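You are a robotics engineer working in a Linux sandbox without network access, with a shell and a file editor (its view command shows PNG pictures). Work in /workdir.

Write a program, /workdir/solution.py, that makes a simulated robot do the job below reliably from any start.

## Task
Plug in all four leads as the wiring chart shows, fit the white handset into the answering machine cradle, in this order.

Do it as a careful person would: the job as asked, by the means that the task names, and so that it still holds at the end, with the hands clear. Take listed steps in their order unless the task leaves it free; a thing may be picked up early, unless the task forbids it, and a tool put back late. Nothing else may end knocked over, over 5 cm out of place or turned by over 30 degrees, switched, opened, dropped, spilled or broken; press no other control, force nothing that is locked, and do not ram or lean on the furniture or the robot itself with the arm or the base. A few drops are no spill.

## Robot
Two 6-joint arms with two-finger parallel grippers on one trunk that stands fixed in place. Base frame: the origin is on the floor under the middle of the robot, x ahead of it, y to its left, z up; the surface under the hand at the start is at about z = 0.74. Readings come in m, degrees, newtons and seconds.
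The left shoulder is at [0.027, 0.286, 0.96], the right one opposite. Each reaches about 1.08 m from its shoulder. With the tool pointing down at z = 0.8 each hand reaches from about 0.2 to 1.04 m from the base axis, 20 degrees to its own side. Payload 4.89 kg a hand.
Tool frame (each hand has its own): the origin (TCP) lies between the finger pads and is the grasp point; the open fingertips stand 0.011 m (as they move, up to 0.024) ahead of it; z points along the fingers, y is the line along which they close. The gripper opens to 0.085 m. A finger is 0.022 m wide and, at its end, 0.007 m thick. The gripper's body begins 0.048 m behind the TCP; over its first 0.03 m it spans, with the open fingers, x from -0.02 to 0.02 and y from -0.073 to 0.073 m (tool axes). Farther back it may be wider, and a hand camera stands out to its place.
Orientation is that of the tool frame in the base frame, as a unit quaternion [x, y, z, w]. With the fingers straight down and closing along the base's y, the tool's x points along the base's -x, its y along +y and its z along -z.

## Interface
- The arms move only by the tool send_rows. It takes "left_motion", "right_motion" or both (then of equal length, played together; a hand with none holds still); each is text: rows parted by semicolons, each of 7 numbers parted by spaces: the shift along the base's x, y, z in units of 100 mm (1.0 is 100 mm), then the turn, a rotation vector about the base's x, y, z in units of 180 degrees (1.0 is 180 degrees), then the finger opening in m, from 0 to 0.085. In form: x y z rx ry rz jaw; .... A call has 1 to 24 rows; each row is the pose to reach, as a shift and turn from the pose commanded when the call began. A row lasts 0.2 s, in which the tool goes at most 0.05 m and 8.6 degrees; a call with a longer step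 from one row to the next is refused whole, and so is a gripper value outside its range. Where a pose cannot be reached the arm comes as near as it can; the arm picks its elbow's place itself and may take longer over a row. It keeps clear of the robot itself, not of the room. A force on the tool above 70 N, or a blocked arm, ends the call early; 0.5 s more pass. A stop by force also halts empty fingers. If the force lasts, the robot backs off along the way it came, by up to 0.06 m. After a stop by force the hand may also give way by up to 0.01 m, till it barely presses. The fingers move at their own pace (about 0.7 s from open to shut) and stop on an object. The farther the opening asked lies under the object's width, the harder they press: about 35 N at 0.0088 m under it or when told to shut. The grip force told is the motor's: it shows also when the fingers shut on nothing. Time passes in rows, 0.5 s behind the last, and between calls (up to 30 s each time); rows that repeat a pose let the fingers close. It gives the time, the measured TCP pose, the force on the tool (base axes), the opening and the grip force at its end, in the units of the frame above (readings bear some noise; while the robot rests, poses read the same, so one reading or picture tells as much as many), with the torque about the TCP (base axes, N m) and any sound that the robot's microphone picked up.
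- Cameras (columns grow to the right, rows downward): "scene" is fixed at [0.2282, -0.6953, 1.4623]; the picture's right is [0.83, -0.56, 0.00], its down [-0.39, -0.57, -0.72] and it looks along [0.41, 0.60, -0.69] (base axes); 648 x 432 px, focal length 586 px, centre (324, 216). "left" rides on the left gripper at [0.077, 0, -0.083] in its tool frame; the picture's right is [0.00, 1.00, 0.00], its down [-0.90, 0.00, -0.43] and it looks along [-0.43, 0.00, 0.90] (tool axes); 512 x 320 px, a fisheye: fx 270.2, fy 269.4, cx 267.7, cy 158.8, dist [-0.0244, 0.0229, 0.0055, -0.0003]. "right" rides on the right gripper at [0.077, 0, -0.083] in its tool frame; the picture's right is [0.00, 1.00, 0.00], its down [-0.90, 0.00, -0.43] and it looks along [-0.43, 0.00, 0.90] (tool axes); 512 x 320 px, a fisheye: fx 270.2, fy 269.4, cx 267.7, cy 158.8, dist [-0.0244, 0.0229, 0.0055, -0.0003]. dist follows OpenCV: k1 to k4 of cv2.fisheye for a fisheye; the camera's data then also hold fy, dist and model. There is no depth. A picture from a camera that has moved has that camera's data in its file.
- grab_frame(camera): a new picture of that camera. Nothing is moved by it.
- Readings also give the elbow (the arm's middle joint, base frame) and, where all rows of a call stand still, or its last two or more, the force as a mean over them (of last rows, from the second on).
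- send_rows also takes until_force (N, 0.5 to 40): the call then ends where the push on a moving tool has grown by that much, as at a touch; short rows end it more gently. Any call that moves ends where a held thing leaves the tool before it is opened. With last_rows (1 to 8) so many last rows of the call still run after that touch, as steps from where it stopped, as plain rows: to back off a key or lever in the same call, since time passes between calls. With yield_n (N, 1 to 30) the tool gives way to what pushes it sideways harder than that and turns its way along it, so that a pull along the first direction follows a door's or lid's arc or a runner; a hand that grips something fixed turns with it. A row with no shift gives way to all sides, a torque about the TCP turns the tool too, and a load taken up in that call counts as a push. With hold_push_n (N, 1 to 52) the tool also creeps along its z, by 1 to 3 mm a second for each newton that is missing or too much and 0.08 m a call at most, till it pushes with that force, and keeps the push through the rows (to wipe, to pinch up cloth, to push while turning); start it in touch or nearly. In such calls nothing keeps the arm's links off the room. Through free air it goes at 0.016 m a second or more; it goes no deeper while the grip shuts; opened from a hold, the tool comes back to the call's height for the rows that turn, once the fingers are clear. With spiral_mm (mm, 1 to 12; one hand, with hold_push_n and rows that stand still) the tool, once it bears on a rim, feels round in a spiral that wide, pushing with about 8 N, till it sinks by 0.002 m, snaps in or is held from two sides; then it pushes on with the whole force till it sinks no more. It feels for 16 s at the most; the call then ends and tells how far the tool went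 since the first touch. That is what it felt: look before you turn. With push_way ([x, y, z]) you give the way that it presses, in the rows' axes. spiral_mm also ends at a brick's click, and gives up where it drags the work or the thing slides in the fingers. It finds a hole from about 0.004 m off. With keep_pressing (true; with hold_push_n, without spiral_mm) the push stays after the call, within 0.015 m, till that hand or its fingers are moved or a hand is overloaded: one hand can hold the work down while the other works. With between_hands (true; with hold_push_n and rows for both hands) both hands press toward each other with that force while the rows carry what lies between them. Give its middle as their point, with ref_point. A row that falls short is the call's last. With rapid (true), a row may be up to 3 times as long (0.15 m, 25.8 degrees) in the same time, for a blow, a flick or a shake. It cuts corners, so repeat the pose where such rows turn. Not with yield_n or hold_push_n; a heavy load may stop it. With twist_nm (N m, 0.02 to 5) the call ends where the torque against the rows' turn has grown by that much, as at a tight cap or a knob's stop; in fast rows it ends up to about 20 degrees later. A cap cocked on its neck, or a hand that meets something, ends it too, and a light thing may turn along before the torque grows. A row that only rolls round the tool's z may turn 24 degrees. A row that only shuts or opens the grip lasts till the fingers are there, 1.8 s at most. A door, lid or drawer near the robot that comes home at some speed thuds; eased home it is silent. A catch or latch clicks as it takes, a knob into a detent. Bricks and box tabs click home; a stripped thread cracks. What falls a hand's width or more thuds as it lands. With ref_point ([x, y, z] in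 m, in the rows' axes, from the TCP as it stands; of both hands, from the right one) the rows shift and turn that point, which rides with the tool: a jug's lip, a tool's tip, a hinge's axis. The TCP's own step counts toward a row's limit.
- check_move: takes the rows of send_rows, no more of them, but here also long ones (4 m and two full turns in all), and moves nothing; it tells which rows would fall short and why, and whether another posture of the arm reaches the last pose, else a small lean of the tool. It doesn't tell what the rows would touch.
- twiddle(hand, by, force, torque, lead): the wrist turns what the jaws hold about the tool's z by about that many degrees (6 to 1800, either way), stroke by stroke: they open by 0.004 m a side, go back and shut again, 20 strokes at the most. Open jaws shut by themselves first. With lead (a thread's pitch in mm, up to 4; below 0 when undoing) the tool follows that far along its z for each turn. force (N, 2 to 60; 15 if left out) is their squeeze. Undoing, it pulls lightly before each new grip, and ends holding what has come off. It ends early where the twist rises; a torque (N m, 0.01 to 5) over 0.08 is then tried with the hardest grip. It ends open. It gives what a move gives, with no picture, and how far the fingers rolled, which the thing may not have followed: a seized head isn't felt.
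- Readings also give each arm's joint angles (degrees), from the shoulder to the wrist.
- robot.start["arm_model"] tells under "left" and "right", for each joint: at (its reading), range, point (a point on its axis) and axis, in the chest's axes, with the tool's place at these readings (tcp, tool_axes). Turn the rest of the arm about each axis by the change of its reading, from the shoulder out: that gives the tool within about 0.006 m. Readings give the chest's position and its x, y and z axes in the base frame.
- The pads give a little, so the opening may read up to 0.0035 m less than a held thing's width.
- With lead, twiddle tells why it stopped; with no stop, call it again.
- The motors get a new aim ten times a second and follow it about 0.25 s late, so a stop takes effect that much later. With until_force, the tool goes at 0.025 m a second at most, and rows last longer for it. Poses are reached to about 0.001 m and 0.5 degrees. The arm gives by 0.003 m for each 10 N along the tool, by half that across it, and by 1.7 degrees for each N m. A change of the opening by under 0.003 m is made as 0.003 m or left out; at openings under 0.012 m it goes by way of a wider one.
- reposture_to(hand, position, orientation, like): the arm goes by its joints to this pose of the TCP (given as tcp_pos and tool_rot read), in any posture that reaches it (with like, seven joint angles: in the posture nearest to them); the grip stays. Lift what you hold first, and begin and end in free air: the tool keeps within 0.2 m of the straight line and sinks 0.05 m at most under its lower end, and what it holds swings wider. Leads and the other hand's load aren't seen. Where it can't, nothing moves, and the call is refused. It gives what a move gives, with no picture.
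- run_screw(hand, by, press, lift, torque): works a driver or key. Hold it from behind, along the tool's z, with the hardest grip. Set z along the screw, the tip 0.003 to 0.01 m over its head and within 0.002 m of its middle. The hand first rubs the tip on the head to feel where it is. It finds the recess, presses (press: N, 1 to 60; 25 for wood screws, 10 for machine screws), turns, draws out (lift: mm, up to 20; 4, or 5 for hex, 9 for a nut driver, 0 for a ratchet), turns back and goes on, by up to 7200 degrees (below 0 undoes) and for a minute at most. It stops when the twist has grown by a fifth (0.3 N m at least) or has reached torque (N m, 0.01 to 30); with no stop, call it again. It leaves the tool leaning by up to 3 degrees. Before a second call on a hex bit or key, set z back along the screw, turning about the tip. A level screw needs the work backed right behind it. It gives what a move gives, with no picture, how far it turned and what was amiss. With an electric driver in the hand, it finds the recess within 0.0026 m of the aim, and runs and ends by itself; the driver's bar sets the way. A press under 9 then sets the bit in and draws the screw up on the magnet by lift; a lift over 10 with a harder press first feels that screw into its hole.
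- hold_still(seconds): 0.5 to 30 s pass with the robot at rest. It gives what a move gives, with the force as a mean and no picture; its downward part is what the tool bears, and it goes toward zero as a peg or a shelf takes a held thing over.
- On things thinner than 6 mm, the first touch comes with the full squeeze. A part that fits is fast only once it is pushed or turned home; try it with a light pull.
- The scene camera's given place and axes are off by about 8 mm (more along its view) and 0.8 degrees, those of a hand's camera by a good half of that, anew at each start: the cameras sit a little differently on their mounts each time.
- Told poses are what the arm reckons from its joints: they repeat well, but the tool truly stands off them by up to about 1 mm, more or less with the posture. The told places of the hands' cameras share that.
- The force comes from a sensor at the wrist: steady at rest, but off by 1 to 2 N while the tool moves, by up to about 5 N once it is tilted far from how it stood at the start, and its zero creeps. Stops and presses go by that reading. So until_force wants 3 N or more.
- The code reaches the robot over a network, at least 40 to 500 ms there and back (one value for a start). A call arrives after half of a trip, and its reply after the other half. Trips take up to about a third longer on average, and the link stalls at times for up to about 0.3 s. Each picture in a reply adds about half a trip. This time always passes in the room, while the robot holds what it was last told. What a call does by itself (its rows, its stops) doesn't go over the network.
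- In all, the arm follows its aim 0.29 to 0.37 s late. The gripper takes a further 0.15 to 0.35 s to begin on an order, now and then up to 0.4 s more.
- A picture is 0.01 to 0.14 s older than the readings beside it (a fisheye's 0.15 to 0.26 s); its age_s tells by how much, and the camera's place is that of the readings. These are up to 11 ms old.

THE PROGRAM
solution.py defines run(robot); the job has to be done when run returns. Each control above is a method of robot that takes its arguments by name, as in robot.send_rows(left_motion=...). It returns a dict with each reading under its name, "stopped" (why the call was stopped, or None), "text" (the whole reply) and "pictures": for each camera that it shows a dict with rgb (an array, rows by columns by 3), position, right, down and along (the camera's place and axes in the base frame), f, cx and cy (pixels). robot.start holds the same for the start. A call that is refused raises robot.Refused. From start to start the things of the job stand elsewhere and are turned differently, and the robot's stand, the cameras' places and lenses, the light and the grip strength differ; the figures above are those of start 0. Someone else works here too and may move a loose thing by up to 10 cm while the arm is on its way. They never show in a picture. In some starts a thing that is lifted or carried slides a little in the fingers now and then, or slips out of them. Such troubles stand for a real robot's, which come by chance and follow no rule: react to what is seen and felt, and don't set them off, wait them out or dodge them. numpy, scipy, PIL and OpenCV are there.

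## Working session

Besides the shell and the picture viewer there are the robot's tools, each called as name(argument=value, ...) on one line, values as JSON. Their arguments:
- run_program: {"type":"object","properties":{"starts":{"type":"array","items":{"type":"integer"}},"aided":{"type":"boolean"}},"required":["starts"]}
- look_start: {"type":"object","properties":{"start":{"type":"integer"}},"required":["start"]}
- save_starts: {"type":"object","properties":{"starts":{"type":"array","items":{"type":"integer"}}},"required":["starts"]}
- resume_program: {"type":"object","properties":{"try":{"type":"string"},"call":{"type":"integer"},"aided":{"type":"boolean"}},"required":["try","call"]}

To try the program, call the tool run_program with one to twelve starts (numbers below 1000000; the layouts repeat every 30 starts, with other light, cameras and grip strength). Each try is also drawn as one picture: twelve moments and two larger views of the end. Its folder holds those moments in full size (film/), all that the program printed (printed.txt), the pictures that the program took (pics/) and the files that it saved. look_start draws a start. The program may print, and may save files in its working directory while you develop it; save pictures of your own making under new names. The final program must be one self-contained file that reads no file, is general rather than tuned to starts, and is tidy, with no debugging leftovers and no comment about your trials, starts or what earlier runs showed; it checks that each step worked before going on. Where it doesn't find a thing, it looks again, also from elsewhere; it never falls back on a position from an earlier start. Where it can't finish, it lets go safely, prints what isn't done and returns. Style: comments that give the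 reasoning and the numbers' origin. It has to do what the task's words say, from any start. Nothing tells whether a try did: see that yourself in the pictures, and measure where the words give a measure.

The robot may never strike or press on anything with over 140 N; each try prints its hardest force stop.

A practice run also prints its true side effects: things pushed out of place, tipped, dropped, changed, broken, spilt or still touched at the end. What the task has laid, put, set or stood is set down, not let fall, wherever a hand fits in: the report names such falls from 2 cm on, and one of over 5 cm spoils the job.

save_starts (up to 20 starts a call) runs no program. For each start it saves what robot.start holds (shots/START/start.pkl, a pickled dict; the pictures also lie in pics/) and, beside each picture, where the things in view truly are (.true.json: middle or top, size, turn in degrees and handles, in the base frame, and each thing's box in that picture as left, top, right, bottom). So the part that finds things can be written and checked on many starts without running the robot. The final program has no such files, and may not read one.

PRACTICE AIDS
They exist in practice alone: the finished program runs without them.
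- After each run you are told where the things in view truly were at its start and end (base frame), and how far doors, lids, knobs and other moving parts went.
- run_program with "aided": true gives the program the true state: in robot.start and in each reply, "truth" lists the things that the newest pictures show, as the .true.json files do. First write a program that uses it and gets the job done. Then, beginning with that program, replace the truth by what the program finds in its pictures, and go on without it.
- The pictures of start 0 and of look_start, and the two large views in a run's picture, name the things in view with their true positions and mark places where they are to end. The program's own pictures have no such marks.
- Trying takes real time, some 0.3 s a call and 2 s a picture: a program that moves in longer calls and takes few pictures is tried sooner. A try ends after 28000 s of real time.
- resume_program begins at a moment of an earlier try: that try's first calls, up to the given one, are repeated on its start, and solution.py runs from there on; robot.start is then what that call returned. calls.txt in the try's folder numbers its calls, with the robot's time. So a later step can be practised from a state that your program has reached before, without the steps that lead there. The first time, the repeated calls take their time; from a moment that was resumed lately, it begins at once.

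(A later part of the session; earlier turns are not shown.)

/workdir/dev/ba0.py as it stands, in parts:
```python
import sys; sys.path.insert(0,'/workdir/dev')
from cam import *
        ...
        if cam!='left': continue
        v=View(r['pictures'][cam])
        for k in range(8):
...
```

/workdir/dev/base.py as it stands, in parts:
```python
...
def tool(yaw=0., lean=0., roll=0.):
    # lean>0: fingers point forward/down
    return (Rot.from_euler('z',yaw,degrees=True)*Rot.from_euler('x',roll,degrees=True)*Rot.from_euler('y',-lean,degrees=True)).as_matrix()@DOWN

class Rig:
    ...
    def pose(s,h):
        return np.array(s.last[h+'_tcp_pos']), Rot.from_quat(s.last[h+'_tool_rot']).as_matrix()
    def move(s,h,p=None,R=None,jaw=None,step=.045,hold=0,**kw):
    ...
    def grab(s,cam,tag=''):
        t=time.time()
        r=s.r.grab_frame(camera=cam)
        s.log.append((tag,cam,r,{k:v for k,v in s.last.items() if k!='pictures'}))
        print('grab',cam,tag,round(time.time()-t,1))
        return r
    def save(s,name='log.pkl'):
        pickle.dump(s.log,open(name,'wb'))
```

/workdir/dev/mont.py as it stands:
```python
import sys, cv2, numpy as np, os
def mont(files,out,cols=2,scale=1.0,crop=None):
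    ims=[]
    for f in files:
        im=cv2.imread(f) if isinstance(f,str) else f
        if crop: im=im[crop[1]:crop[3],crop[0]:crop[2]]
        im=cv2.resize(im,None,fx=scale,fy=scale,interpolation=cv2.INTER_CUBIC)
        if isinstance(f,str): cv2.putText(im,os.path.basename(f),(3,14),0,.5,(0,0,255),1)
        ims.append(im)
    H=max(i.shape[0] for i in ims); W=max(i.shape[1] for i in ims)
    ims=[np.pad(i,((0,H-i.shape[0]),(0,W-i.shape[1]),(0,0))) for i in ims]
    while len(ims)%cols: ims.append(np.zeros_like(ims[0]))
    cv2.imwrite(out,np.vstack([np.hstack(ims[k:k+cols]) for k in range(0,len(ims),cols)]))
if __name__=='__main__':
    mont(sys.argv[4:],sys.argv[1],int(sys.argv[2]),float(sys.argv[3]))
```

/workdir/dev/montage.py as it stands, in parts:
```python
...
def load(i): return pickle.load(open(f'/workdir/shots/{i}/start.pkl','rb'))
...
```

View /workdir/view/a.png

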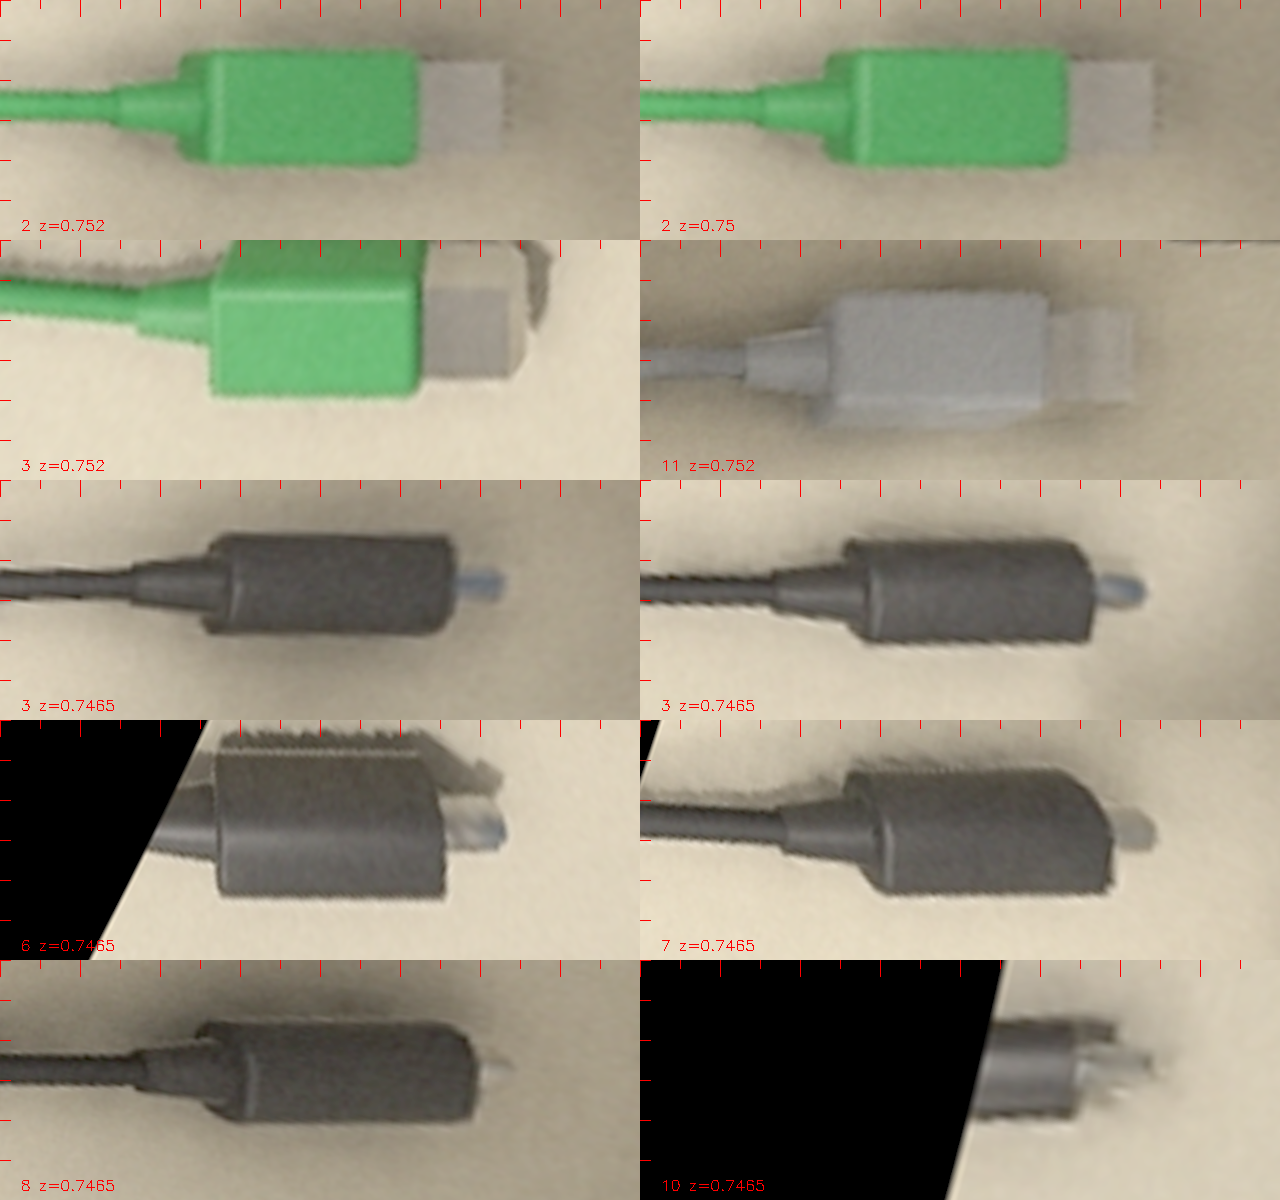

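```bash
cd /workdir; cat dev/base.py > solution.py; cat >> solution.py <<'EOF'

def show(r,h):
    t=[l for l in r['text'].split('\n') if not l.startswith(('left_','right_','chest','clock','left j','right j'))]
    print('   ',r[h+'_tcp_pos'],r.get(h+'_mean force'),r[h+'_ft_torque'],t)
def plugs(g,name):
    r=g.grab('scene')
    P=[t for t in r['truth'] if t['name']==name]
    print([(p['centre'],p['yaw'],p['tilt']) for p in P])
    return P
LEAN=15
def do(g,h,P,sock,nose,mid):
    yaw=P['yaw']+90; c=np.array(P['centre']); a=np.array([np.cos(np.radians(yaw)),np.sin(np.radians(yaw)),0])
    b=c+a*mid
    R=tool(yaw,LEAN); tcp=b-a*.0063; tcp[2]=.7675
    g.move(h,tcp+[0,0,.08],R,jaw=.034,hold=2); g.grab(h,'above')
    g.move(h,tcp+[0,0,.01],R,hold=1); g.grab(h,'near')
    show(g.move(h,tcp+[0,0,-.005],R,step=.002,until_force=4),h)
    g.move(h,tcp,R,hold=1)
    show(g.move(h,tcp,R,jaw=0,hold=1),h); g.grab(h,'gripped')
    off=R.T@(np.r_[b[:2],c[2]]+a*(.013+nose)-g.pose(h)[0])
    g.move(h,tcp+[0,0,.04],R)
    R=tool(0,LEAN); at=np.array(sock)-R@off
    show(g.move(h,at-[.02,0,0],R,hold=2),h); g.grab(h,'held'); plugs(g,P['name'])
    show(g.move(h,at+[nose+.003,0,0],R,step=.002,until_force=6),h); print('depth',(g.pose(h)[0]-at)*1000); g.grab(h,'touch')
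    show(g.move(h,hold=3,hold_push_n=40,spiral_mm=4,push_way=[1,0,0]),h); print('depth',(g.pose(h)[0]-at)*1000); g.grab(h,'home')
    plugs(g,P['name'])
    show(g.move(h,jaw=.03,hold=2),h); g.grab(h,'open')
    g.move(h,g.pose(h)[0]+[-.02,0,.08])
def run(robot):
    g=Rig(robot)
    cr=[t for t in robot.start['truth'] if 'cradle' in t['name']][0]['top']
    S=lambda dy:[cr[0]-.039,cr[1]-.018+.410+dy,.7875]
    g.move('right',[.50,-.50,1.10],tool())
    P=plugs(g,'grey plug'); do(g,'left',max(P,key=lambda p:p['centre'][1]),S(0),.012,0)
    P=plugs(g,'grey plug'); do(g,'left',min(P,key=lambda p:p['centre'][2]),S(-.125),.012,0)
    P=[p for p in plugs(g,'black plug') if p['centre'][1]>0]; do(g,'left',max(P,key=lambda p:p['centre'][1]),S(-.265),.009,.001)
    g.move('left',[.50,.40,1.10],tool())
    plugs(g,'black plug')
    P=plugs(g,'green plug'); do(g,'right',min(P,key=lambda p:p['centre'][1]),S(-.378),.012,0)
    g.move('right',[.50,-.50,1.10],tool())
    plugs(g,'green plug')
    g.save()
EOF
```

```text
(no output)
```

run_program(starts=[0], aided=true)

```text
start 0: the program ran to its end; ended at 157 s after 89 calls; force stops 0; side effects: none; picture: runs/004_start0/film.png
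truly, at the start (base frame, m): grey lead middle [0.512, 0.328, 0.742]; grey plug middle [0.616, 0.291, 0.746], turned -128.0 degrees; grey plug middle [0.571, 0.235, 0.746], turned -128.0 degrees; green lead middle [0.57, -0.11, 0.743]; green plug middle [0.644, -0.029, 0.746], turned -61.0 degrees; green plug middle [0.678, -0.092, 0.746], turned -61.0 degrees; black lead middle [0.582, 0.064, 0.743]; black plug middle [0.677, 0.118, 0.746], turned -79.0 degrees; black plug middle [0.69, 0.048, 0.746], turned -80.0 degrees; black lead middle [0.61, -0.194, 0.743]; black plug middle [0.706, -0.143, 0.746], turned -82.0 degrees; black plug middle [0.717, -0.214, 0.746], turned -82.0 degrees; white handset middle [0.589, -0.467, 0.814], turned -33.0 degrees; answering machine cradle top [0.836, -0.086, 0.824], turned -90.0 degrees
truly, at the end (base frame, m): grey lead middle [0.683, 0.239, 0.767]; grey plug middle [0.779, 0.304, 0.788], turned -89.0 degrees; grey plug middle [0.784, 0.179, 0.789], turned -90.0 degrees; green lead middle [0.643, -0.108, 0.758]; green plug middle [0.644, -0.029, 0.746], turned -61.0 degrees; green plug middle [0.779, -0.074, 0.788], turned -90.0 degrees; black lead middle [0.674, 0.021, 0.757]; black plug middle [0.782, 0.039, 0.788], turned -89.0 degrees; black plug middle [0.756, 0.045, 0.746], turned -51.0 degrees; black lead middle [0.61, -0.194, 0.743]; black plug middle [0.706, -0.143, 0.746], turned -82.0 degrees; black plug middle [0.717, -0.214, 0.746], turned -82.0 degrees; white handset middle [0.589, -0.467, 0.814], turned -33.0 degrees; answering machine cradle top [0.836, -0.086, 0.824], turned -90.0 degrees
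 on the row's line, as far along as the tool got"]
right move err [ 0.2  0.2 -0.4] 0.34 stop None F [-0.1, -0.8, 0.5] gap 0.034 0.1 clock 132.4 pics [] real 0.9
right move err [-0.3 -0.8  0.9] 0.27 stop None F [0.6, -1.0, 0.4] gap 0.0148 35.6 clock 133.8 pics [] real 0.9
    [0.6722, -0.0959, 0.7684] None [0.09, 0.05, 0.04] []
grab right gripped 0.8
right move err [ 0.   0.5 -0.4] 0.27 stop None F [0.0, -1.4, -0.6] gap 0.0148 34.9 clock 135.5 pics [] real 1.5
right move err [-0.6 -0.  -0.2] 0.24 stop None F [0.2, -0.9, -0.7] gap 0.0152 34.7 clock 137.8 pics [] real 3.4
    [0.7444, -0.0726, 0.8097] [0.19, -0.88, -0.89] [0.12, -0.01, 0.04] []
grab right held 0.8
grab scene  0.7
[([0.644, -0.029, 0.746], -61.0, 90), ([0.752, -0.073, 0.788], -90.0, 90)]
right move err [-16.4  -0.    0.1] 0.26 stop stopped in row 13 (right hand): the force on the tool changed by as much as was asked; the commanded pose now lies on the row's line, as far along as the tool got F [-0.7, -0.7, -0.9] gap 0.0148 34.6 clock 142.1 pics [] real 5.8
    [0.7636, -0.0726, 0.81] None [0.09, -0.04, 0.04] ["stopped in row 13 (right hand): the force on the tool changed by as much as was asked; the commanded pose now lies on the row's line, as far along as the tool got"]
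depth [-1.43644818e+00 -8.78939585e-04  1.00000000e-01]
grab right touch 1.0
right move err [13.5 -1.2  1.6] 9.11 stop stopped in row 4 (right hand): it sank and bears again, or is held from two sides; the commanded pose is now the measured one F [-2.8, -1.5, 0.7] gap 0.0148 35.3 clock 148.4 pics [] real 7.8
    [0.7771, -0.0738, 0.8116] [-15.31, -1.28, 0.96] [0.16, -0.02, 0.01] ['the right tool went since the first touch: [0.0133, -0.0013, 0.0015]', 'stopped in row 4 (right hand): it sank and bears again, or is held from two sides; the commanded pose is now the measured one']
depth [12.06355182 -1.20087894  1.7       ]
grab right home 1.3
grab scene  0.8
[([0.644, -0.029, 0.746], -61.0, 90), ([0.78, -0.074, 0.789], -90.0, 87)]
right move err [ 0.4 -0.5 -0.1] 0.41 stop None F [0.2, 0.2, 0.4] gap 0.03 0.1 clock 151.4 pics [] real 1.8
    [0.7775, -0.0743, 0.8115] [-0.04, -0.16, 0.24] [-0.03, 0.04, 0.01] []
grab right open 0.8
right move err [0.1 0.2 0. ] 0.26 stop None F [0.2, -1.2, 0.0] gap 0.03 0.0 clock 153.3 pics [] real 0.9
right move err [-0.8  0.8 -0.4] 0.11 stop None F [-0.1, -1.3, -0.3] gap 0.03 0.1 clock 156.7 pics [] real 1.8
grab scene  0.6
[([0.644, -0.029, 0.746], -61.0, 90), ([0.779, -0.074, 0.788], -90.0, 89)]
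```

```bash
cd /workdir; grep -v '^grab' runs/004_start0/printed.txt | cut -c1-330 | head -90
```

```text
right move err [-0.8  0.   0. ] 0.28 stop None F [0.4, -0.3, -0.3] gap 0.0852 0.0 clock 2.3 pics [] real 1.5
[([0.616, 0.291, 0.746], -128.0, 90), ([0.571, 0.235, 0.746], -128.0, 90)]
left move err [-0.   0.3  0.1] 0.21 stop None F [-0.4, -0.1, 0.2] gap 0.0336 0.2 clock 5.5 pics [] real 1.7
left move err [-0.5 -0.2 -0.6] 0.3 stop None F [-0.1, 0.1, 0.3] gap 0.0336 0.0 clock 7.6 pics [] real 1.0
left move err [ 0.1 -0.1  2.6] 0.21 stop stopped in row 8 (left hand): the force on the tool changed by as much as was asked; the commanded pose now lies on the row's line, as far along as the tool got F [-0.2, -0.1, 0.5] gap 0.0336 0.1 clock 10.9 pics [] real 1.7
    [0.6111, 0.2948, 0.7651] None [0.0, -0.03, -0.01] ["stopped in row 8 (left hand): the force on the tool changed by as much as was asked; the commanded pose now lies on the row's line, as far along as the tool got"]
left move err [-0.   0.  -0.5] 0.31 stop None F [-0.3, 0.0, -0.2] gap 0.0336 0.0 clock 12.3 pics [] real 0.8
left move err [0.1 0.1 0.4] 0.21 stop None F [-0.1, 0.3, -0.1] gap 0.0148 34.8 clock 13.8 pics [] real 1.1
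    [0.6111, 0.295, 0.7679] None [-0.05, -0.02, -0.02] []
left move err [-0.3  0.2 -0.3] 0.44 stop None F [-0.1, -0.1, -0.4] gap 0.0148 34.7 clock 15.5 pics [] real 1.6
left move err [ 0.1 -0.1  0.4] 0.26 stop None F [-0.9, -0.1, -0.3] gap 0.0152 34.3 clock 18.0 pics [] real 3.6
    [0.7458, 0.306, 0.8098] [-0.13, 0.23, 0.16] [-0.01, -0.14, -0.03] []
[([0.752, 0.305, 0.788], -90.0, 90), ([0.575, 0.224, 0.746], -170.0, 90)]
left move err [-10.   -0.7   0.2] 0.07 stop stopped in row 15 (left hand): the force on the tool changed by as much as was asked; the commanded pose now lies on the row's line, as far along as the tool got F [2.7, -1.6, -1.4] gap 0.0148 34.7 clock 22.9 pics [] real 5.9
    [0.7707, 0.3054, 0.8096] None [-0.03, -0.17, -0.08] ["stopped in row 15 (left hand): the force on the tool changed by as much as was asked; the commanded pose now lies on the row's line, as far along as the tool got"]
depth [ 5.02389859 -0.73530179  0.2       ]
left move err [ 3.8 -0.7  0.6] 2.54 stop None F [-7.1, -7.7, -1.2] gap 0.0148 34.5 clock 41.2 pics [] real 26.2
    [0.7745, 0.3047, 0.8102] [-8.28, -1.54, 0.07] [-0.09, 0.04, -0.21] ['the left tool went since the first touch: [0.0029, -0.0008, 0.0005]']
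depth [ 8.82389859 -1.43530179  0.8       ]
[([0.78, 0.304, 0.789], -89.0, 89), ([0.576, 0.22, 0.746], 179.0, 90)]
left move err [-0.1  0.  -0.1] 0.11 stop None F [-0.5, 0.0, -0.5] gap 0.03 0.0 clock 45.2 pics [] real 2.6
    [0.7744, 0.3047, 0.8101] [-0.58, 0.06, -0.45] [-0.03, -0.1, 0.0] []
left move err [2.3 3.3 0.7] 0.74 stop None F [-0.7, 0.6, -0.2] gap 0.03 0.1 clock 47.2 pics [] real 0.9
[([0.78, 0.304, 0.789], -89.0, 89), ([0.576, 0.22, 0.746], 179.0, 90)]
left move err [-0.2 -0.2  0.6] 0.19 stop None F [1.0, 0.4, -0.4] gap 0.034 0.0 clock 51.5 pics [] real 2.4
left move err [ 0.5 -0.2 -0.2] 0.27 stop None F [0.4, 0.4, -0.3] gap 0.034 0.1 clock 53.6 pics [] real 1.1
left move err [-0.2  0.5  2.5] 0.15 stop stopped in row 8 (left hand): the force on the tool changed by as much as was asked; the commanded pose now lies on the row's line, as far along as the tool got F [0.4, 0.2, 0.5] gap 0.034 0.0 clock 56.8 pics [] real 1.7
    [0.5759, 0.2268, 0.765] None [-0.05, 0.1, -0.01] ["stopped in row 8 (left hand): the force on the tool changed by as much as was asked; the commanded pose now lies on the row's line, as far along as the tool got"]
left move err [ 0.1 -0.7 -0.1] 0.16 stop None F [0.8, 0.3, -0.5] gap 0.034 0.1 clock 58.2 pics [] real 0.9
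left move err [ 0.1 -0.6 -0.1] 0.16 stop None F [0.7, 0.3, -0.3] gap 0.0148 34.3 clock 59.7 pics [] real 1.0
    [0.5762, 0.2257, 0.7674] None [-0.05, 0.08, -0.02] []
left move err [-0.1  1.   0.2] 0.37 stop None F [0.7, 0.1, -0.5] gap 0.0148 35.0 clock 61.4 pics [] real 1.8
left move err [-0.5 -0.2  0. ] 0.35 stop None F [-0.9, 0.4, -0.6] gap 0.0152 35.3 clock 65.2 pics [] real 6.4
    [0.7458, 0.1809, 0.8089] [-0.29, 0.28, -0.59] [-0.08, -0.14, -0.01] []
[([0.779, 0.304, 0.788], -89.0, 89), ([0.751, 0.18, 0.788], -91.0, 90)]
left move err [-13.6  -0.4   0.3] 0.13 stop stopped in row 13 (left hand): the force on the tool changed by as much as was asked; the commanded pose now lies on the row's line, as far along as the tool got F [-0.2, -0.2, 1.3] gap 0.0152 35.0 clock 69.7 pics [] real 5.2
    [0.7677, 0.1807, 0.8092] None [-0.07, -0.21, -0.03] ["stopped in row 13 (left hand): the force on the tool changed by as much as was asked; the commanded pose now lies on the row's line, as far along as the tool got"]
depth [ 1.40262234 -0.40049082  0.3       ]
left move err [14.5 -0.6  1.5] 9.34 stop stopped in row 4 (left hand): it sank and bears again, or is held from two sides; the commanded pose is now the measured one F [-3.1, -0.7, 1.9] gap 0.0148 34.1 clock 76.4 pics [] real 8.9
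    [0.7822, 0.1801, 0.8107] [-14.68, -0.48, 0.99] [-0.03, -0.11, -0.06] ['the left tool went since the first touch: [0.0102, -0.0004, 0.0014]', 'heard: snap', 'stopped in row 4 (left hand): it sank and bears again, or is held from two sides; the commanded pose is now the measured one']
depth [15.90262234 -1.00049082  1.8       ]
[([0.779, 0.304, 0.788], -89.0, 89), ([0.784, 0.179, 0.789], -90.0, 88)]
left move err [ 0.1  0.2 -1.7] 0.26 stop None F [-3.2, 1.2, -0.7] gap 0.0296 0.0 clock 79.5 pics [] real 1.9
    [0.7823, 0.1803, 0.809] [-3.03, 0.91, 0.29] [0.0, 0.01, -0.03] []
left move err [ 0.2 -0.1  1.3] 0.38 stop None F [-0.3, -0.1, -0.7] gap 0.03 0.1 clock 81.5 pics [] real 1.0
[([0.677, 0.118, 0.746], -79.0, 90), ([0.69, 0.048, 0.746], -80.0, 90), ([0.706, -0.143, 0.746], -82.0, 90), ([0.717, -0.214, 0.746], -82.0, 90)]
left move err [ 0.6 -0.2 -0.4] 0.17 stop None F [-0.2, 0.5, -0.2] gap 0.034 0.0 clock 84.0 pics [] real 1.2
left move err [-0.4  0.1 -0.4] 0.17 stop None F [-0.4, 0.4, -0.3] gap 0.034 0.0 clock 86.1 pics [] real 1.0
left move err [ 0.1 -0.1  2.4] 0.47 stop stopped in row 8 (left hand): the force on the tool changed by as much as was asked; the commanded pose now lies on the row's line, as far along as the tool got F [-0.2, 0.5, 0.5] gap 0.034 0.0 clock 89.3 pics [] real 1.5
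    [0.6719, 0.1169, 0.7649] None [-0.06, -0.06, -0.01] ["stopped in row 8 (left hand): the force on the tool changed by as much as was asked; the commanded pose now lies on the row's line, as far along as the tool got"]
left move err [-0.1  0.   0.2] 0.17 stop None F [-0.5, 0.3, -0.2] gap 0.034 0.0 clock 90.8 pics [] real 0.9
left move err [-0.1  0.   0.3] 0.17 stop None F [-0.5, 0.3, -0.2] gap 0.0124 34.8 clock 92.2 pics [] real 1.1
    [0.6717, 0.117, 0.7678] None [-0.04, -0.09, -0.04] []
left move err [-0.4  0.1 -0.5] 0.33 stop None F [-0.5, 0.1, -0.5] gap 0.0124 34.5 clock 93.9 pics [] real 1.6
left move err [ 0.4 -0.   0. ] 0.24 stop None F [-0.6, 0.4, -0.2] gap 0.0124 35.0 clock 95.9 pics [] real 3.1
    [0.749, 0.041, 0.8093] [0.11, -0.24, -0.62] [-0.07, -0.08, -0.03] []
[([0.754, 0.04, 0.788], -90.0, 90), ([0.726, 0.043, 0.746], -48.0, 90), ([0.706, -0.143, 0.746], -82.0, 90), ([0.717, -0.214, 0.746], -82.0, 90)]
left move err [-8.8 -0.7  0.2] 0.17 stop stopped in row 14 (left hand): the force on the tool changed by as much as was asked; the commanded pose now lies on the row's line, as far along as the tool got F [1.0, -0.5, -0.2] gap 0.0124 34.7 clock 100.5 pics [] real 5.9
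    [0.7718, 0.0403, 0.8095] None [-0.11, -0.14, -0.06] ["stopped in row 14 (left hand): the force on the tool changed by as much as was asked; the commanded pose now lies on the row's line, as far along as the tool got"]
depth [ 3.19343307 -0.72966049  0.2       ]
left move err [10.6 -1.2  0.1] 10.27 stop stopped in row 4 (left hand): it sank and bears again, or is held from two sides; the commanded pose is now the measured one F [-5.6, 0.9, 1.9] gap 0.0124 34.5 clock 112.0 pics [] real 16.0
    [0.7824, 0.0391, 0.8096] [-11.01, 0.39, 0.1] [-0.03, 0.03, -0.13] ['the left tool went since the first touch: [0.0104, -0.0012, 0.0]', 'heard: snap', 'stopped in row 4 (left hand): it sank and bears again, or is held from two sides; the commanded pose is now the measured one']
depth [13.79343307 -1.92966049  0.3       ]
[([0.782, 0.039, 0.788], -88.0, 90), ([0.756, 0.045, 0.746], -51.0, 90), ([0.706, -0.143, 0.746], -82.0, 90), ([0.717, -0.214, 0.746], -82.0, 90)]
left move err [-0.3  0.2  0. ] 0.0 stop None F [-1.8, 0.7, -0.5] gap 0.0304 0.0 clock 115.6 pics [] real 2.3
    [0.7821, 0.0393, 0.8096] [-1.64, 0.5, -0.46] [-0.02, -0.05, -0.02] []
left move err [ 0.5 -0.6 -1. ] 0.11 stop None F [-0.5, 0.3, -0.5] gap 0.0304 0.0 clock 117.5 pics [] real 0.9
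left move err [0.2 0.4 0. ] 0.26 stop None F [0.1, -0.4, 0.1] gap 0.0304 0.1 clock 120.9 pics [] real 1.8
[([0.782, 0.039, 0.788], -89.0, 90), ([0.756, 0.045, 0.746], -51.0, 90), ([0.706, -0.143, 0.746], -82.0, 90), ([0.717, -0.214, 0.746], -82.0, 90)]
[([0.644, -0.029, 0.746], -61.0, 90), ([0.678, -0.092, 0.746], -61.0, 90)]
right move err [-0.8 -0.2 -0.7] 0.24 stop None F [0.6, -0.9, 0.0] gap 0.034 0.1 clock 125.8 pics [] real 2.2
right move err [ 0.4 -0.2  0.5] 0.15 stop None F [0.6, -1.1, 0.1] gap 0.034 0.1 clock 127.9 pics [] real 0.9
right move err [0.3 0.2 2.6] 0.15 stop stopped in row 8 (right hand): the force on the tool changed by as much as was asked; the commanded pose now lies on the row's line, as far along as the tool got F [0.4, -0.6, 0.9] gap 0.034 0.0 clock 131.0 pics [] real 1.5
    [0.6728, -0.0949, 0.7651] None [0.11, 0.02, 0.07] ["stopped in row 8 (right hand): the force on the tool changed by as much as was asked; the commanded pose now lies on the row's line, as far along as the tool got"]
right move err [ 0.2  0.2 -0.4] 0.34 stop None F [-0.1, -0.8, 0.5] gap 0.034 0.1 clock 132.4 pics [] real 0.9
right move err [-0.3 -0.8  0.9] 0.27 stop None F [0.6, -1.0, 0.4] gap 0.0148 35.6 clock 133.8 pics [] real 0.9
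    [0.6722, -0.0959, 0.7684] None [0.09, 0.05, 0.04] []
right move err [ 0.   0.5 -0.4] 0.27 stop None F [0.0, -1.4, -0.6] gap 0.0148 34.9 clock 135.5 pics [] real 1.5
right move err [-0.6 -0.  -0.2] 0.24 stop None F [0.2, -0.9, -0.7] gap 0.0152 34.7 clock 137.8 pics [] real 3.4
    [0.7444, -0.0726, 0.8097] [0.19, -0.88, -0.89] [0.12, -0.01, 0.04] []
[([0.644, -0.029, 0.746], -61.0, 90), ([0.752, -0.073, 0.788], -90.0, 90)]
right move err [-16.4  -0.    0.1] 0.26 stop stopped in row 13 (right hand): the force on the tool changed by as much as was asked; the commanded pose now lies on the row's line, as far along as the tool got F [-0.7, -0.7, -0.9] gap 0.0148 34.6 clock 142.1 pics [] real 5.8
    [0.7636, -0.0726, 0.81] None [0.09, -0.04, 0.04] ["stopped in row 13 (right hand): the force on the tool changed by as much as was asked; the commanded pose now lies on the row's line, as far along as the tool got"]
depth [-1.43644818e+00 -8.78939585e-04  1.00000000e-01]
right move err [13.5 -1.2  1.6] 9.11 stop stopped in row 4 (right hand): it sank and bears again, or is held from two sides; the commanded pose is now the measured one F [-2.8, -1.5, 0.7] gap 0.0148 35.3 clock 148.4 pics [] real 7.8
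    [0.7771, -0.0738, 0.8116] [-15.31, -1.28, 0.96] [0.16, -0.02, 0.01] ['the right tool went since the first touch: [0.0133, -0.0013, 0.0015]', 'stopped in row 4 (right hand): it sank and bears again, or is held from two sides; the commanded pose is now the measured one']
depth [12.06355182 -1.20087894  1.7       ]
[([0.644, -0.029, 0.746], -61.0, 90), ([0.78, -0.074, 0.789], -90.0, 87)]
right move err [ 0.4 -0.5 -0.1] 0.41 stop None F [0.2, 0.2, 0.4] gap 0.03 0.1 clock 151.4 pics [] real 1.8
    [0.7775, -0.0743, 0.8115] [-0.04, -0.16, 0.24] [-0.03, 0.04, 0.01] []
```

View /workdir/runs/004_start0/film.png

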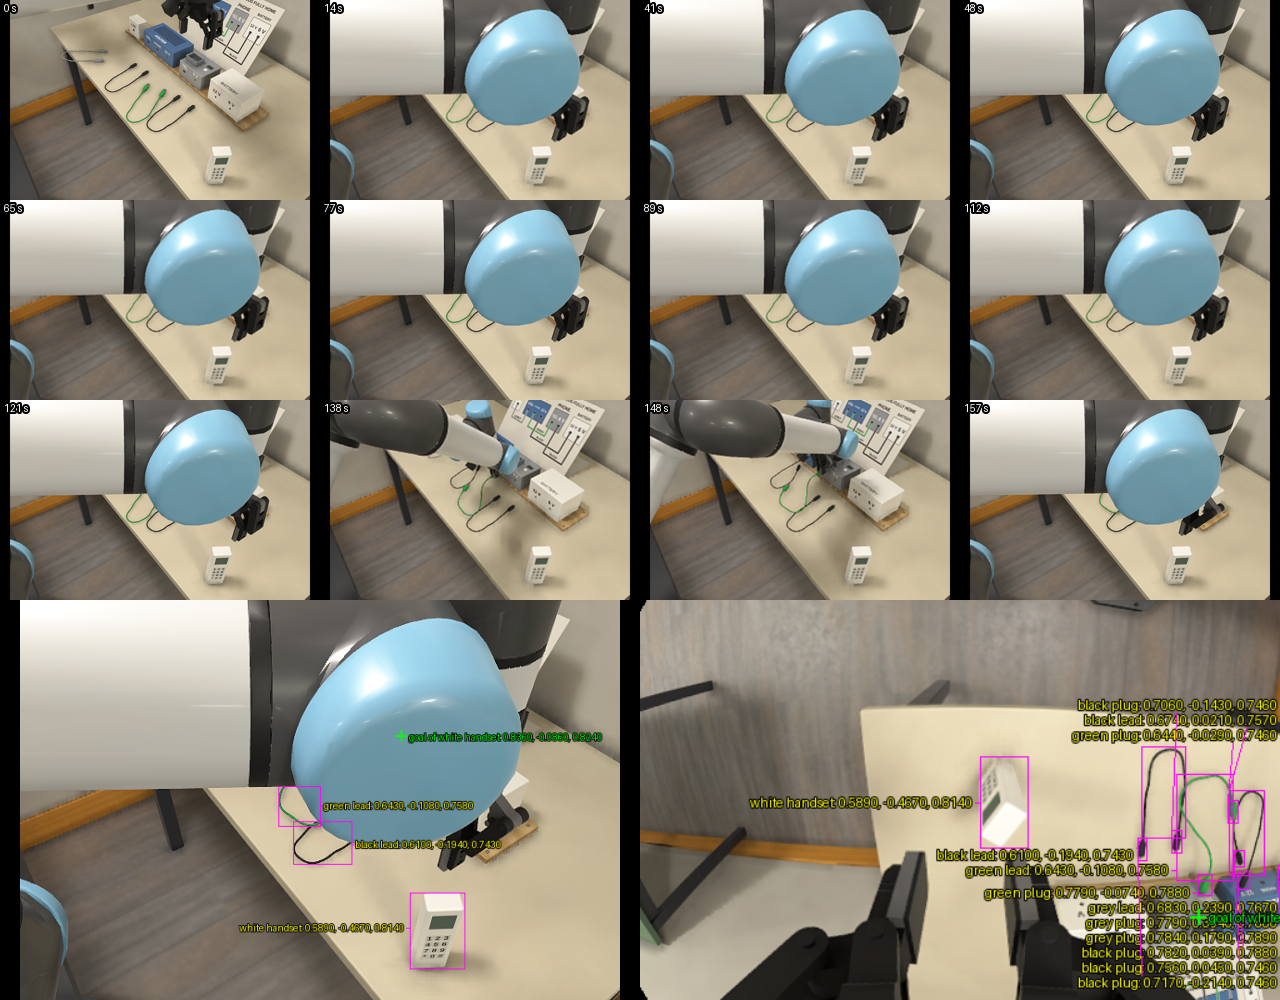

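```bash
cd /workdir; cat > dev/lg.py <<'EOF'
import sys; sys.path.insert(0,'/workdir/dev')
from cam import *
from mont import mont
def show(run,sel,out,cols=3,scale=1.,crop=None,gamma=1.):
    L=pickle.load(open(f'/workdir/runs/{run}/log.pkl','rb')); ims=[]
    for i,(tag,cam,r,st) in enumerate(L):
        if sel(i,tag,cam):
            im=r['pictures'][cam]['rgb'][:,:,::-1]
            if crop: im=im[crop[1]:crop[3],crop[0]:crop[2]]
            im=(255*(im/255.)**gamma).astype(np.uint8)
            im=cv2.resize(im,None,fx=scale,fy=scale,interpolation=cv2.INTER_CUBIC)
            cv2.putText(im,f'{i} {cam} {tag}',(3,14),0,.5,(0,0,255),1); ims.append(im)
    mont(ims,out,cols)
EOF
python3 - <<'EOF'
import sys; sys.path.insert(0,'/workdir/dev')
from lg import *
show('004_start0',lambda i,t,c:t in('gripped','held','touch','home','open'),'view/a.png',5,2,(195,130,345,310),.7)
L=pickle.load(open('/workdir/runs/004_start0/log.pkl','rb'))
for tag,cam,r,st in L:
    if tag in('touch','home'): print(tag,np.round(Rot.from_matrix(Rot.from_quat(st[cam+'_tool_rot']).as_matrix()@np.diag([-1,1,-1])).as_euler('ZXY',degrees=True),1))
EOF
```

```text
touch [ -0.    0.  -14.9]
home [  1.3   0.1 -12.7]
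touch [  0.    0.1 -15.1]
home [ 0.1  0.5 -5.7]
touch [  0.1  -0.1 -15.1]
home [ 1.7  1.5 -5.1]
touch [  0.2  -0.1 -14.9]
home [-0.2 -0.2 -5.8]
```

View /workdir/view/a.png

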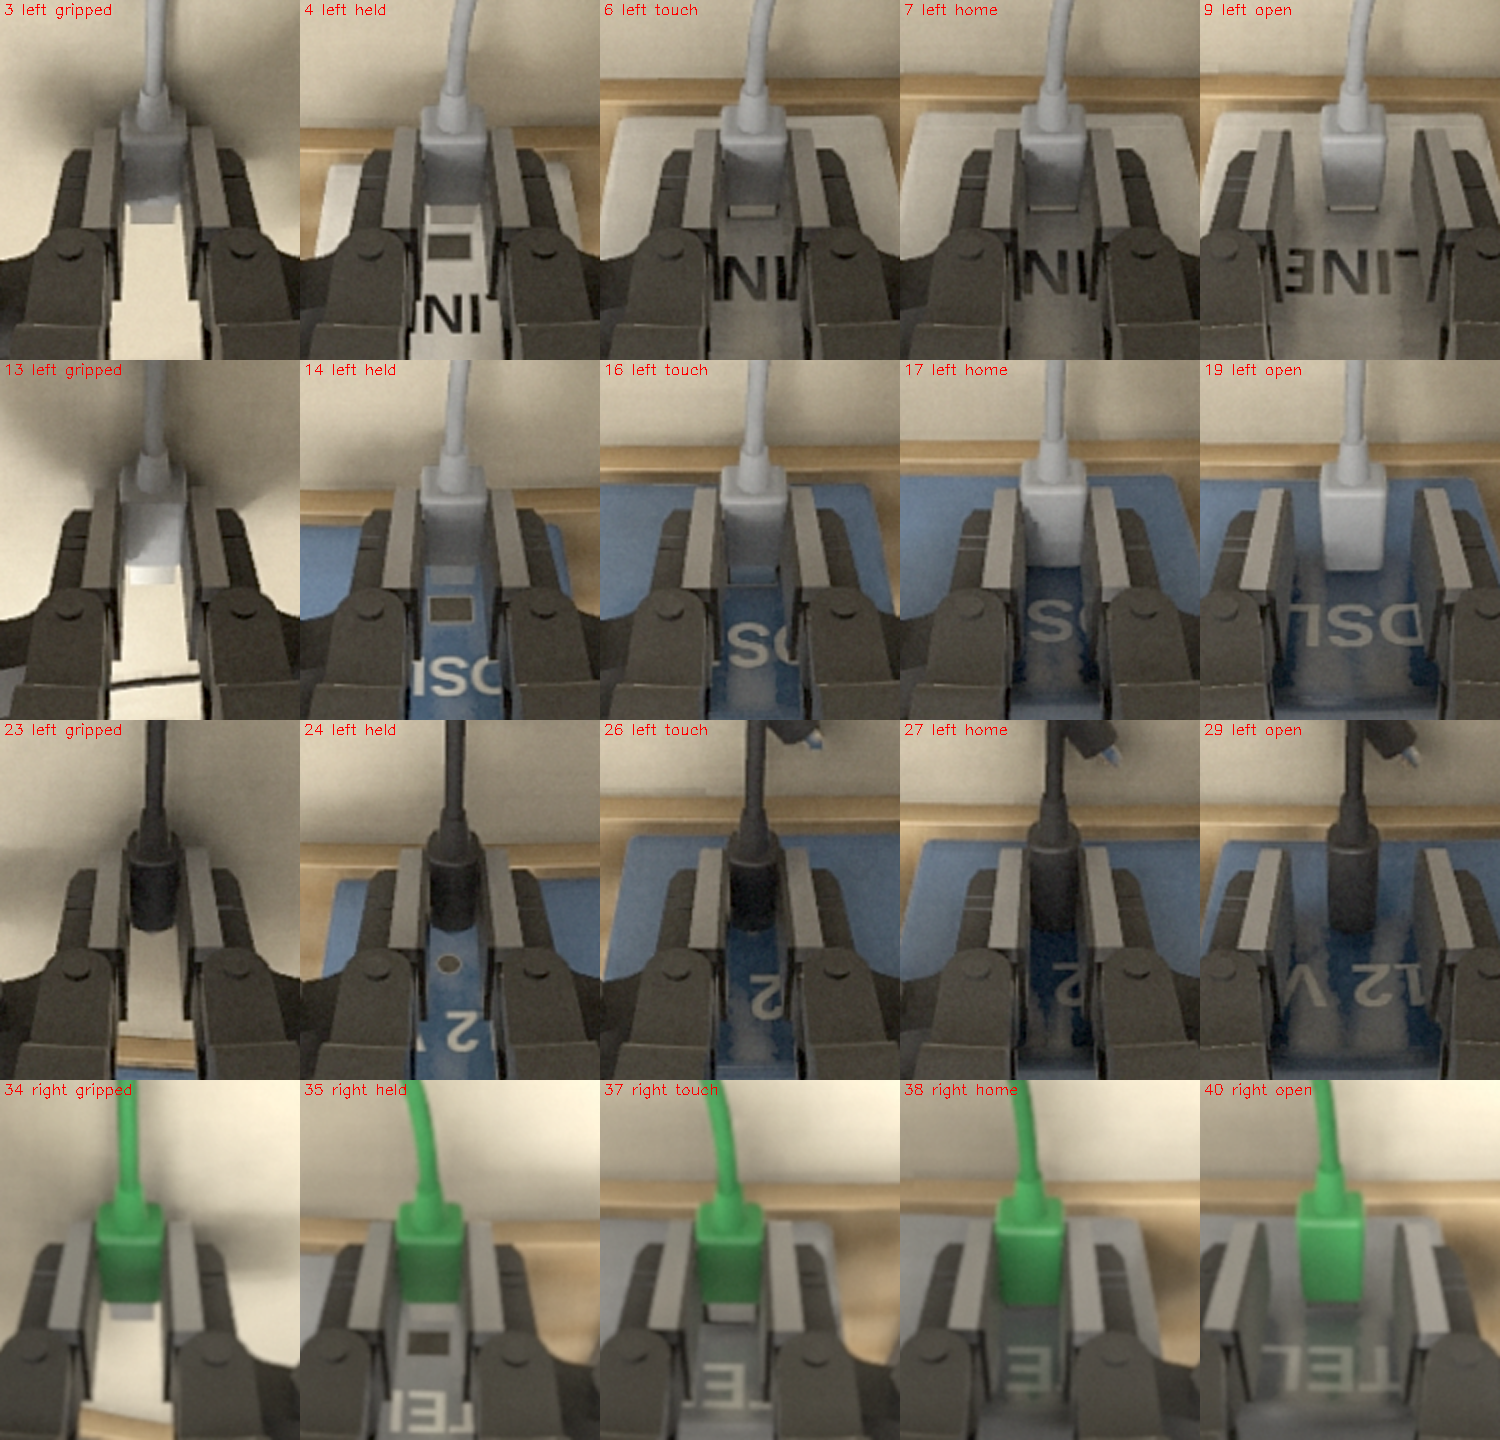

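```bash
cd /workdir; cat dev/base.py > solution.py; cat >> solution.py <<'EOF'

def show(r,h,pre=''):
    t=[l[:60] for l in r['text'].split('\n') if not l.startswith(('left_','right_','chest','clock','left j','right j'))]
    print('  >',pre,r[h+'_tcp_pos'],r[h+'_ft_force'],r.get(h+'_mean force'),r[h+'_ft_torque'],t)
def plugs(g,name):
    r=g.grab('scene')
    P=[t for t in r['truth'] if t['name']==name]
    print('  T',[(p['centre'],p['yaw'],p['tilt']) for p in P])
    return P
def raw(g,h,d,n=1,**kw):
    g.last=g.r.send_rows(**{h+'_motion':';'.join(' '.join(f'{v:.5f}' for v in [*(np.array(d)*10*(k+1)/n),0,0,0,g.jaw[h]]) for k in range(n))},**kw); return g.last
LEAN=15
def do(g,h,P,sock,nose,mid,offs):
    yaw=P['yaw']+90; c=np.array(P['centre']); a=np.array([np.cos(np.radians(yaw)),np.sin(np.radians(yaw)),0])
    b=c+a*mid
    R=tool(yaw,LEAN); tcp=b-a*.0063; tcp[2]=.7665
    g.move(h,tcp+[0,0,.08],R,jaw=.034,hold=2)
    g.move(h,tcp,R,hold=1)
    g.move(h,tcp,R,jaw=0,hold=1)
    off=R.T@(np.r_[b[:2],c[2]]+a*(.013+nose)-g.pose(h)[0])
    g.move(h,tcp+[0,0,.04],R)
    R=tool(0,LEAN); at=np.array(sock)-R@off
    g.move(h,at-[.02,0,0],R,hold=2); g.grab(h,'held')
    for dy,dz in offs:
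        o=np.array([0,dy,dz])/1000
        g.move(h,at+o-[.004,0,0],R,hold=1); p0=g.pose(h)[0]
        r=raw(g,h,[.012,0,0],12,until_force=4)
        print('  OFF',dy,dz,'from',np.round((p0-at)*1000,1),'to',np.round((g.pose(h)[0]-at)*1000,1),r[h+'_ft_force'],r['stopped'] and r['stopped'][:20])
        raw(g,h,[-(g.pose(h)[0]-at)[0]-.004,0,0],3)
    g.move(h,at-[.004,0,0],R,hold=1); g.grab(h,'held'); plugs(g,P['name'])
    raw(g,h,[.003,0,0],1)
    for k in range(14):
        r=raw(g,h,[.0015,0,0],1); r=raw(g,h,[0,0,0],2); show(r,h,str(np.round((g.pose(h)[0]-at)*1000,1)))
        if r[h+'_mean force'][0]<-40: break
    g.grab(h,'home'); plugs(g,P['name'])
    for k in range(7):
        r=raw(g,h,[-.0015,0,0],1); r=raw(g,h,[0,0,0],2); show(r,h,str(np.round((g.pose(h)[0]-at)*1000,1)))
        if r[h+'_mean force'][0]>5: break
    plugs(g,P['name'])
    show(g.move(h,jaw=.03,hold=2),h); g.grab(h,'open')
    g.move(h,g.pose(h)[0]+[-.02,0,.08])
    plugs(g,P['name'])
def run(robot):
    g=Rig(robot)
    cr=[t for t in robot.start['truth'] if 'cradle' in t['name']][0]['top']
    S=lambda dy:[cr[0]-.039,cr[1]-.019+.410+dy,.788]
    g.move('right',[.30,-.45,1.10],tool())
    for ax in range(3):
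        p0=g.pose('left')[0]; out=[]
        for k in range(12):
            raw(g,'left',np.eye(3)[ax]*.00025*(1 if k<8 else -1)); out.append(np.round((g.pose('left')[0]-p0)*1000,1))
        print('  STEP',ax,np.array(out).T)
    offs=[(0,0),(1,0),(2,0),(3,0),(-1,0),(-2,0),(-3,0),(0,1),(0,2),(0,3),(0,-1),(0,-2),(0,-3)]
    P=plugs(g,'grey plug'); do(g,'left',max(P,key=lambda p:p['centre'][1]),S(0),.012,0,offs)
    P=[p for p in plugs(g,'black plug') if p['centre'][1]>0]; do(g,'left',max(P,key=lambda p:p['centre'][1]),S(-.265),.009,.001,offs)
    g.save()
EOF
```

```text
(no output)
```

run_program(starts=[0], aided=true)

```text
start 0: the program ran to its end; ended at 340 s after 233 calls; force stops 0; side effects: none; picture: runs/005_start0/film.png
truly, at the start (base frame, m): grey lead middle [0.512, 0.328, 0.742]; grey plug middle [0.616, 0.291, 0.746], turned -128.0 degrees; grey plug middle [0.571, 0.235, 0.746], turned -128.0 degrees; green lead middle [0.57, -0.11, 0.743]; green plug middle [0.644, -0.029, 0.746], turned -61.0 degrees; green plug middle [0.678, -0.092, 0.746], turned -61.0 degrees; black lead middle [0.582, 0.064, 0.743]; black plug middle [0.677, 0.118, 0.746], turned -79.0 degrees; black plug middle [0.69, 0.048, 0.746], turned -80.0 degrees; black lead middle [0.61, -0.194, 0.743]; black plug middle [0.706, -0.143, 0.746], turned -82.0 degrees; black plug middle [0.717, -0.214, 0.746], turned -82.0 degrees; white handset middle [0.589, -0.467, 0.814], turned -33.0 degrees; answering machine cradle top [0.836, -0.086, 0.824], turned -90.0 degrees
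truly, at the end (base frame, m): grey lead middle [0.642, 0.331, 0.755]; grey plug middle [0.784, 0.304, 0.788], turned -90.0 degrees; grey plug middle [0.576, 0.219, 0.746], turned 178.0 degrees; green lead middle [0.57, -0.11, 0.743]; green plug middle [0.644, -0.029, 0.746], turned -61.0 degrees; green plug middle [0.678, -0.092, 0.746], turned -61.0 degrees; black lead middle [0.675, 0.022, 0.756]; black plug middle [0.782, 0.039, 0.788], turned -90.0 degrees; black plug middle [0.757, 0.044, 0.746], turned -51.0 degrees; black lead middle [0.61, -0.194, 0.743]; black plug middle [0.706, -0.143, 0.746], turned -82.0 degrees; black plug middle [0.717, -0.214, 0.746], turned -82.0 degrees; white handset middle [0.589, -0.467, 0.814], turned -33.0 degrees; answering machine cradle top [0.836, -0.086, 0.824], turned -90.0 degrees; wiring chart middle [1.074, -0.001, 0.873], turned -89.0 degrees
, 0.8102] [-22.9, 3.8, 7.0] [-23.0, 3.76, 7.23] [0.05, 0.24, 0.04] []
  > [ 0.9 -0.4  2.1] [0.7692, 0.0397, 0.8103] [-27.2, 4.1, 7.7] [-27.31, 3.98, 7.77] [0.06, 0.36, 0.05] []
  > [7.8 0.  0.9] [0.7761, 0.0401, 0.8091] [-11.8, 2.1, 2.8] [-11.7, 2.05, 2.76] [-0.04, 0.03, 0.02] []
  > [ 8.7 -0.1  0.9] [0.777, 0.04, 0.8091] [-13.2, 1.8, 2.5] [-13.3, 1.85, 2.66] [-0.01, 0.07, 0.0] []
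  > [ 8.8 -0.1  0.9] [0.7771, 0.04, 0.8091] [-16.1, 2.3, 3.2] [-16.41, 2.28, 3.27] [0.0, 0.13, 0.01] []
  > [9.4 0.1 0.5] [0.7777, 0.0402, 0.8087] [-21.9, 3.8, 3.2] [-21.91, 3.72, 3.18] [0.01, 0.2, 0.04] []
  > [9.6 0.1 0.4] [0.7779, 0.0402, 0.8086] [-22.7, 3.7, 2.5] [-22.84, 3.72, 2.54] [0.03, 0.24, 0.04] []
  > [10.3 -0.1 -0.2] [0.7786, 0.04, 0.808] [-28.8, 5.5, 3.5] [-28.83, 5.45, 3.44] [0.02, 0.41, 0.02] []
  > [10.5 -0.1 -0.3] [0.7788, 0.04, 0.8079] [-30.2, 3.5, 3.9] [-30.44, 3.54, 3.83] [0.0, 0.52, 0.02] []
grab left home 1.0
grab scene  0.9
  T [([0.782, 0.039, 0.788], -90.0, 90), ([0.757, 0.044, 0.746], -51.0, 90), ([0.706, -0.143, 0.746], -82.0, 90), ([0.717, -0.214, 0.746], -82.0, 90)]
  > [10.5 -0.1 -0.3] [0.7788, 0.04, 0.8079] [-26.7, 3.6, 3.5] [-26.74, 3.47, 3.41] [-0.03, 0.49, 0.01] []
  > [10.4 -0.1 -0.4] [0.7787, 0.04, 0.8078] [-22.6, 3.6, 2.7] [-22.69, 3.5, 2.75] [-0.03, 0.43, 0.01] []
  > [10.3 -0.1 -0.4] [0.7786, 0.04, 0.8078] [-18.8, 3.5, 2.1] [-18.72, 3.59, 2.15] [0.0, 0.34, 0.01] []
  > [10.3 -0.1 -0.5] [0.7786, 0.04, 0.8077] [-14.1, 3.4, -0.2] [-14.02, 3.37, -0.22] [-0.02, 0.26, 0.01] []
  > [10.1  0.  -0.6] [0.7784, 0.0401, 0.8076] [-6.9, 1.6, -1.4] [-7.01, 1.57, -1.49] [-0.04, 0.15, -0.01] []
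  > [10.   0.1 -0.7] [0.7783, 0.0402, 0.8075] [-4.6, -0.3, -2.2] [-4.46, -0.12, -2.17] [-0.07, 0.05, -0.04] []
  > [ 9.9  0.1 -0.7] [0.7782, 0.0402, 0.8075] [-1.5, 0.2, -3.6] [-1.28, 0.3, -3.7] [-0.07, 0.0, -0.03] []
grab scene  0.7
  T [([0.782, 0.039, 0.788], -90.0, 91), ([0.757, 0.044, 0.746], -51.0, 90), ([0.706, -0.143, 0.746], -82.0, 90), ([0.717, -0.214, 0.746], -82.0, 90)]
left move err [ 0.  -0.1  1. ] 0.0 stop None F [-0.4, 0.0, -0.6] gap 0.0304 0.0 clock 337.4 pics [] real 1.8
  >  [0.7782, 0.0401, 0.8085] [-0.4, 0.0, -0.6] [-0.74, 0.18, -1.51] [0.0, -0.1, -0.03] []
grab left open 0.7
left move err [-0.2  0.2 -0.7] 0.0 stop None F [-0.4, 0.3, -0.5] gap 0.0304 0.2 clock 339.4 pics [] real 0.9
grab scene  0.6
  T [([0.782, 0.039, 0.788], -90.0, 91), ([0.757, 0.044, 0.746], -51.0, 90), ([0.706, -0.143, 0.746], -82.0, 90), ([0.717, -0.214, 0.746], -82.0, 90)]
```

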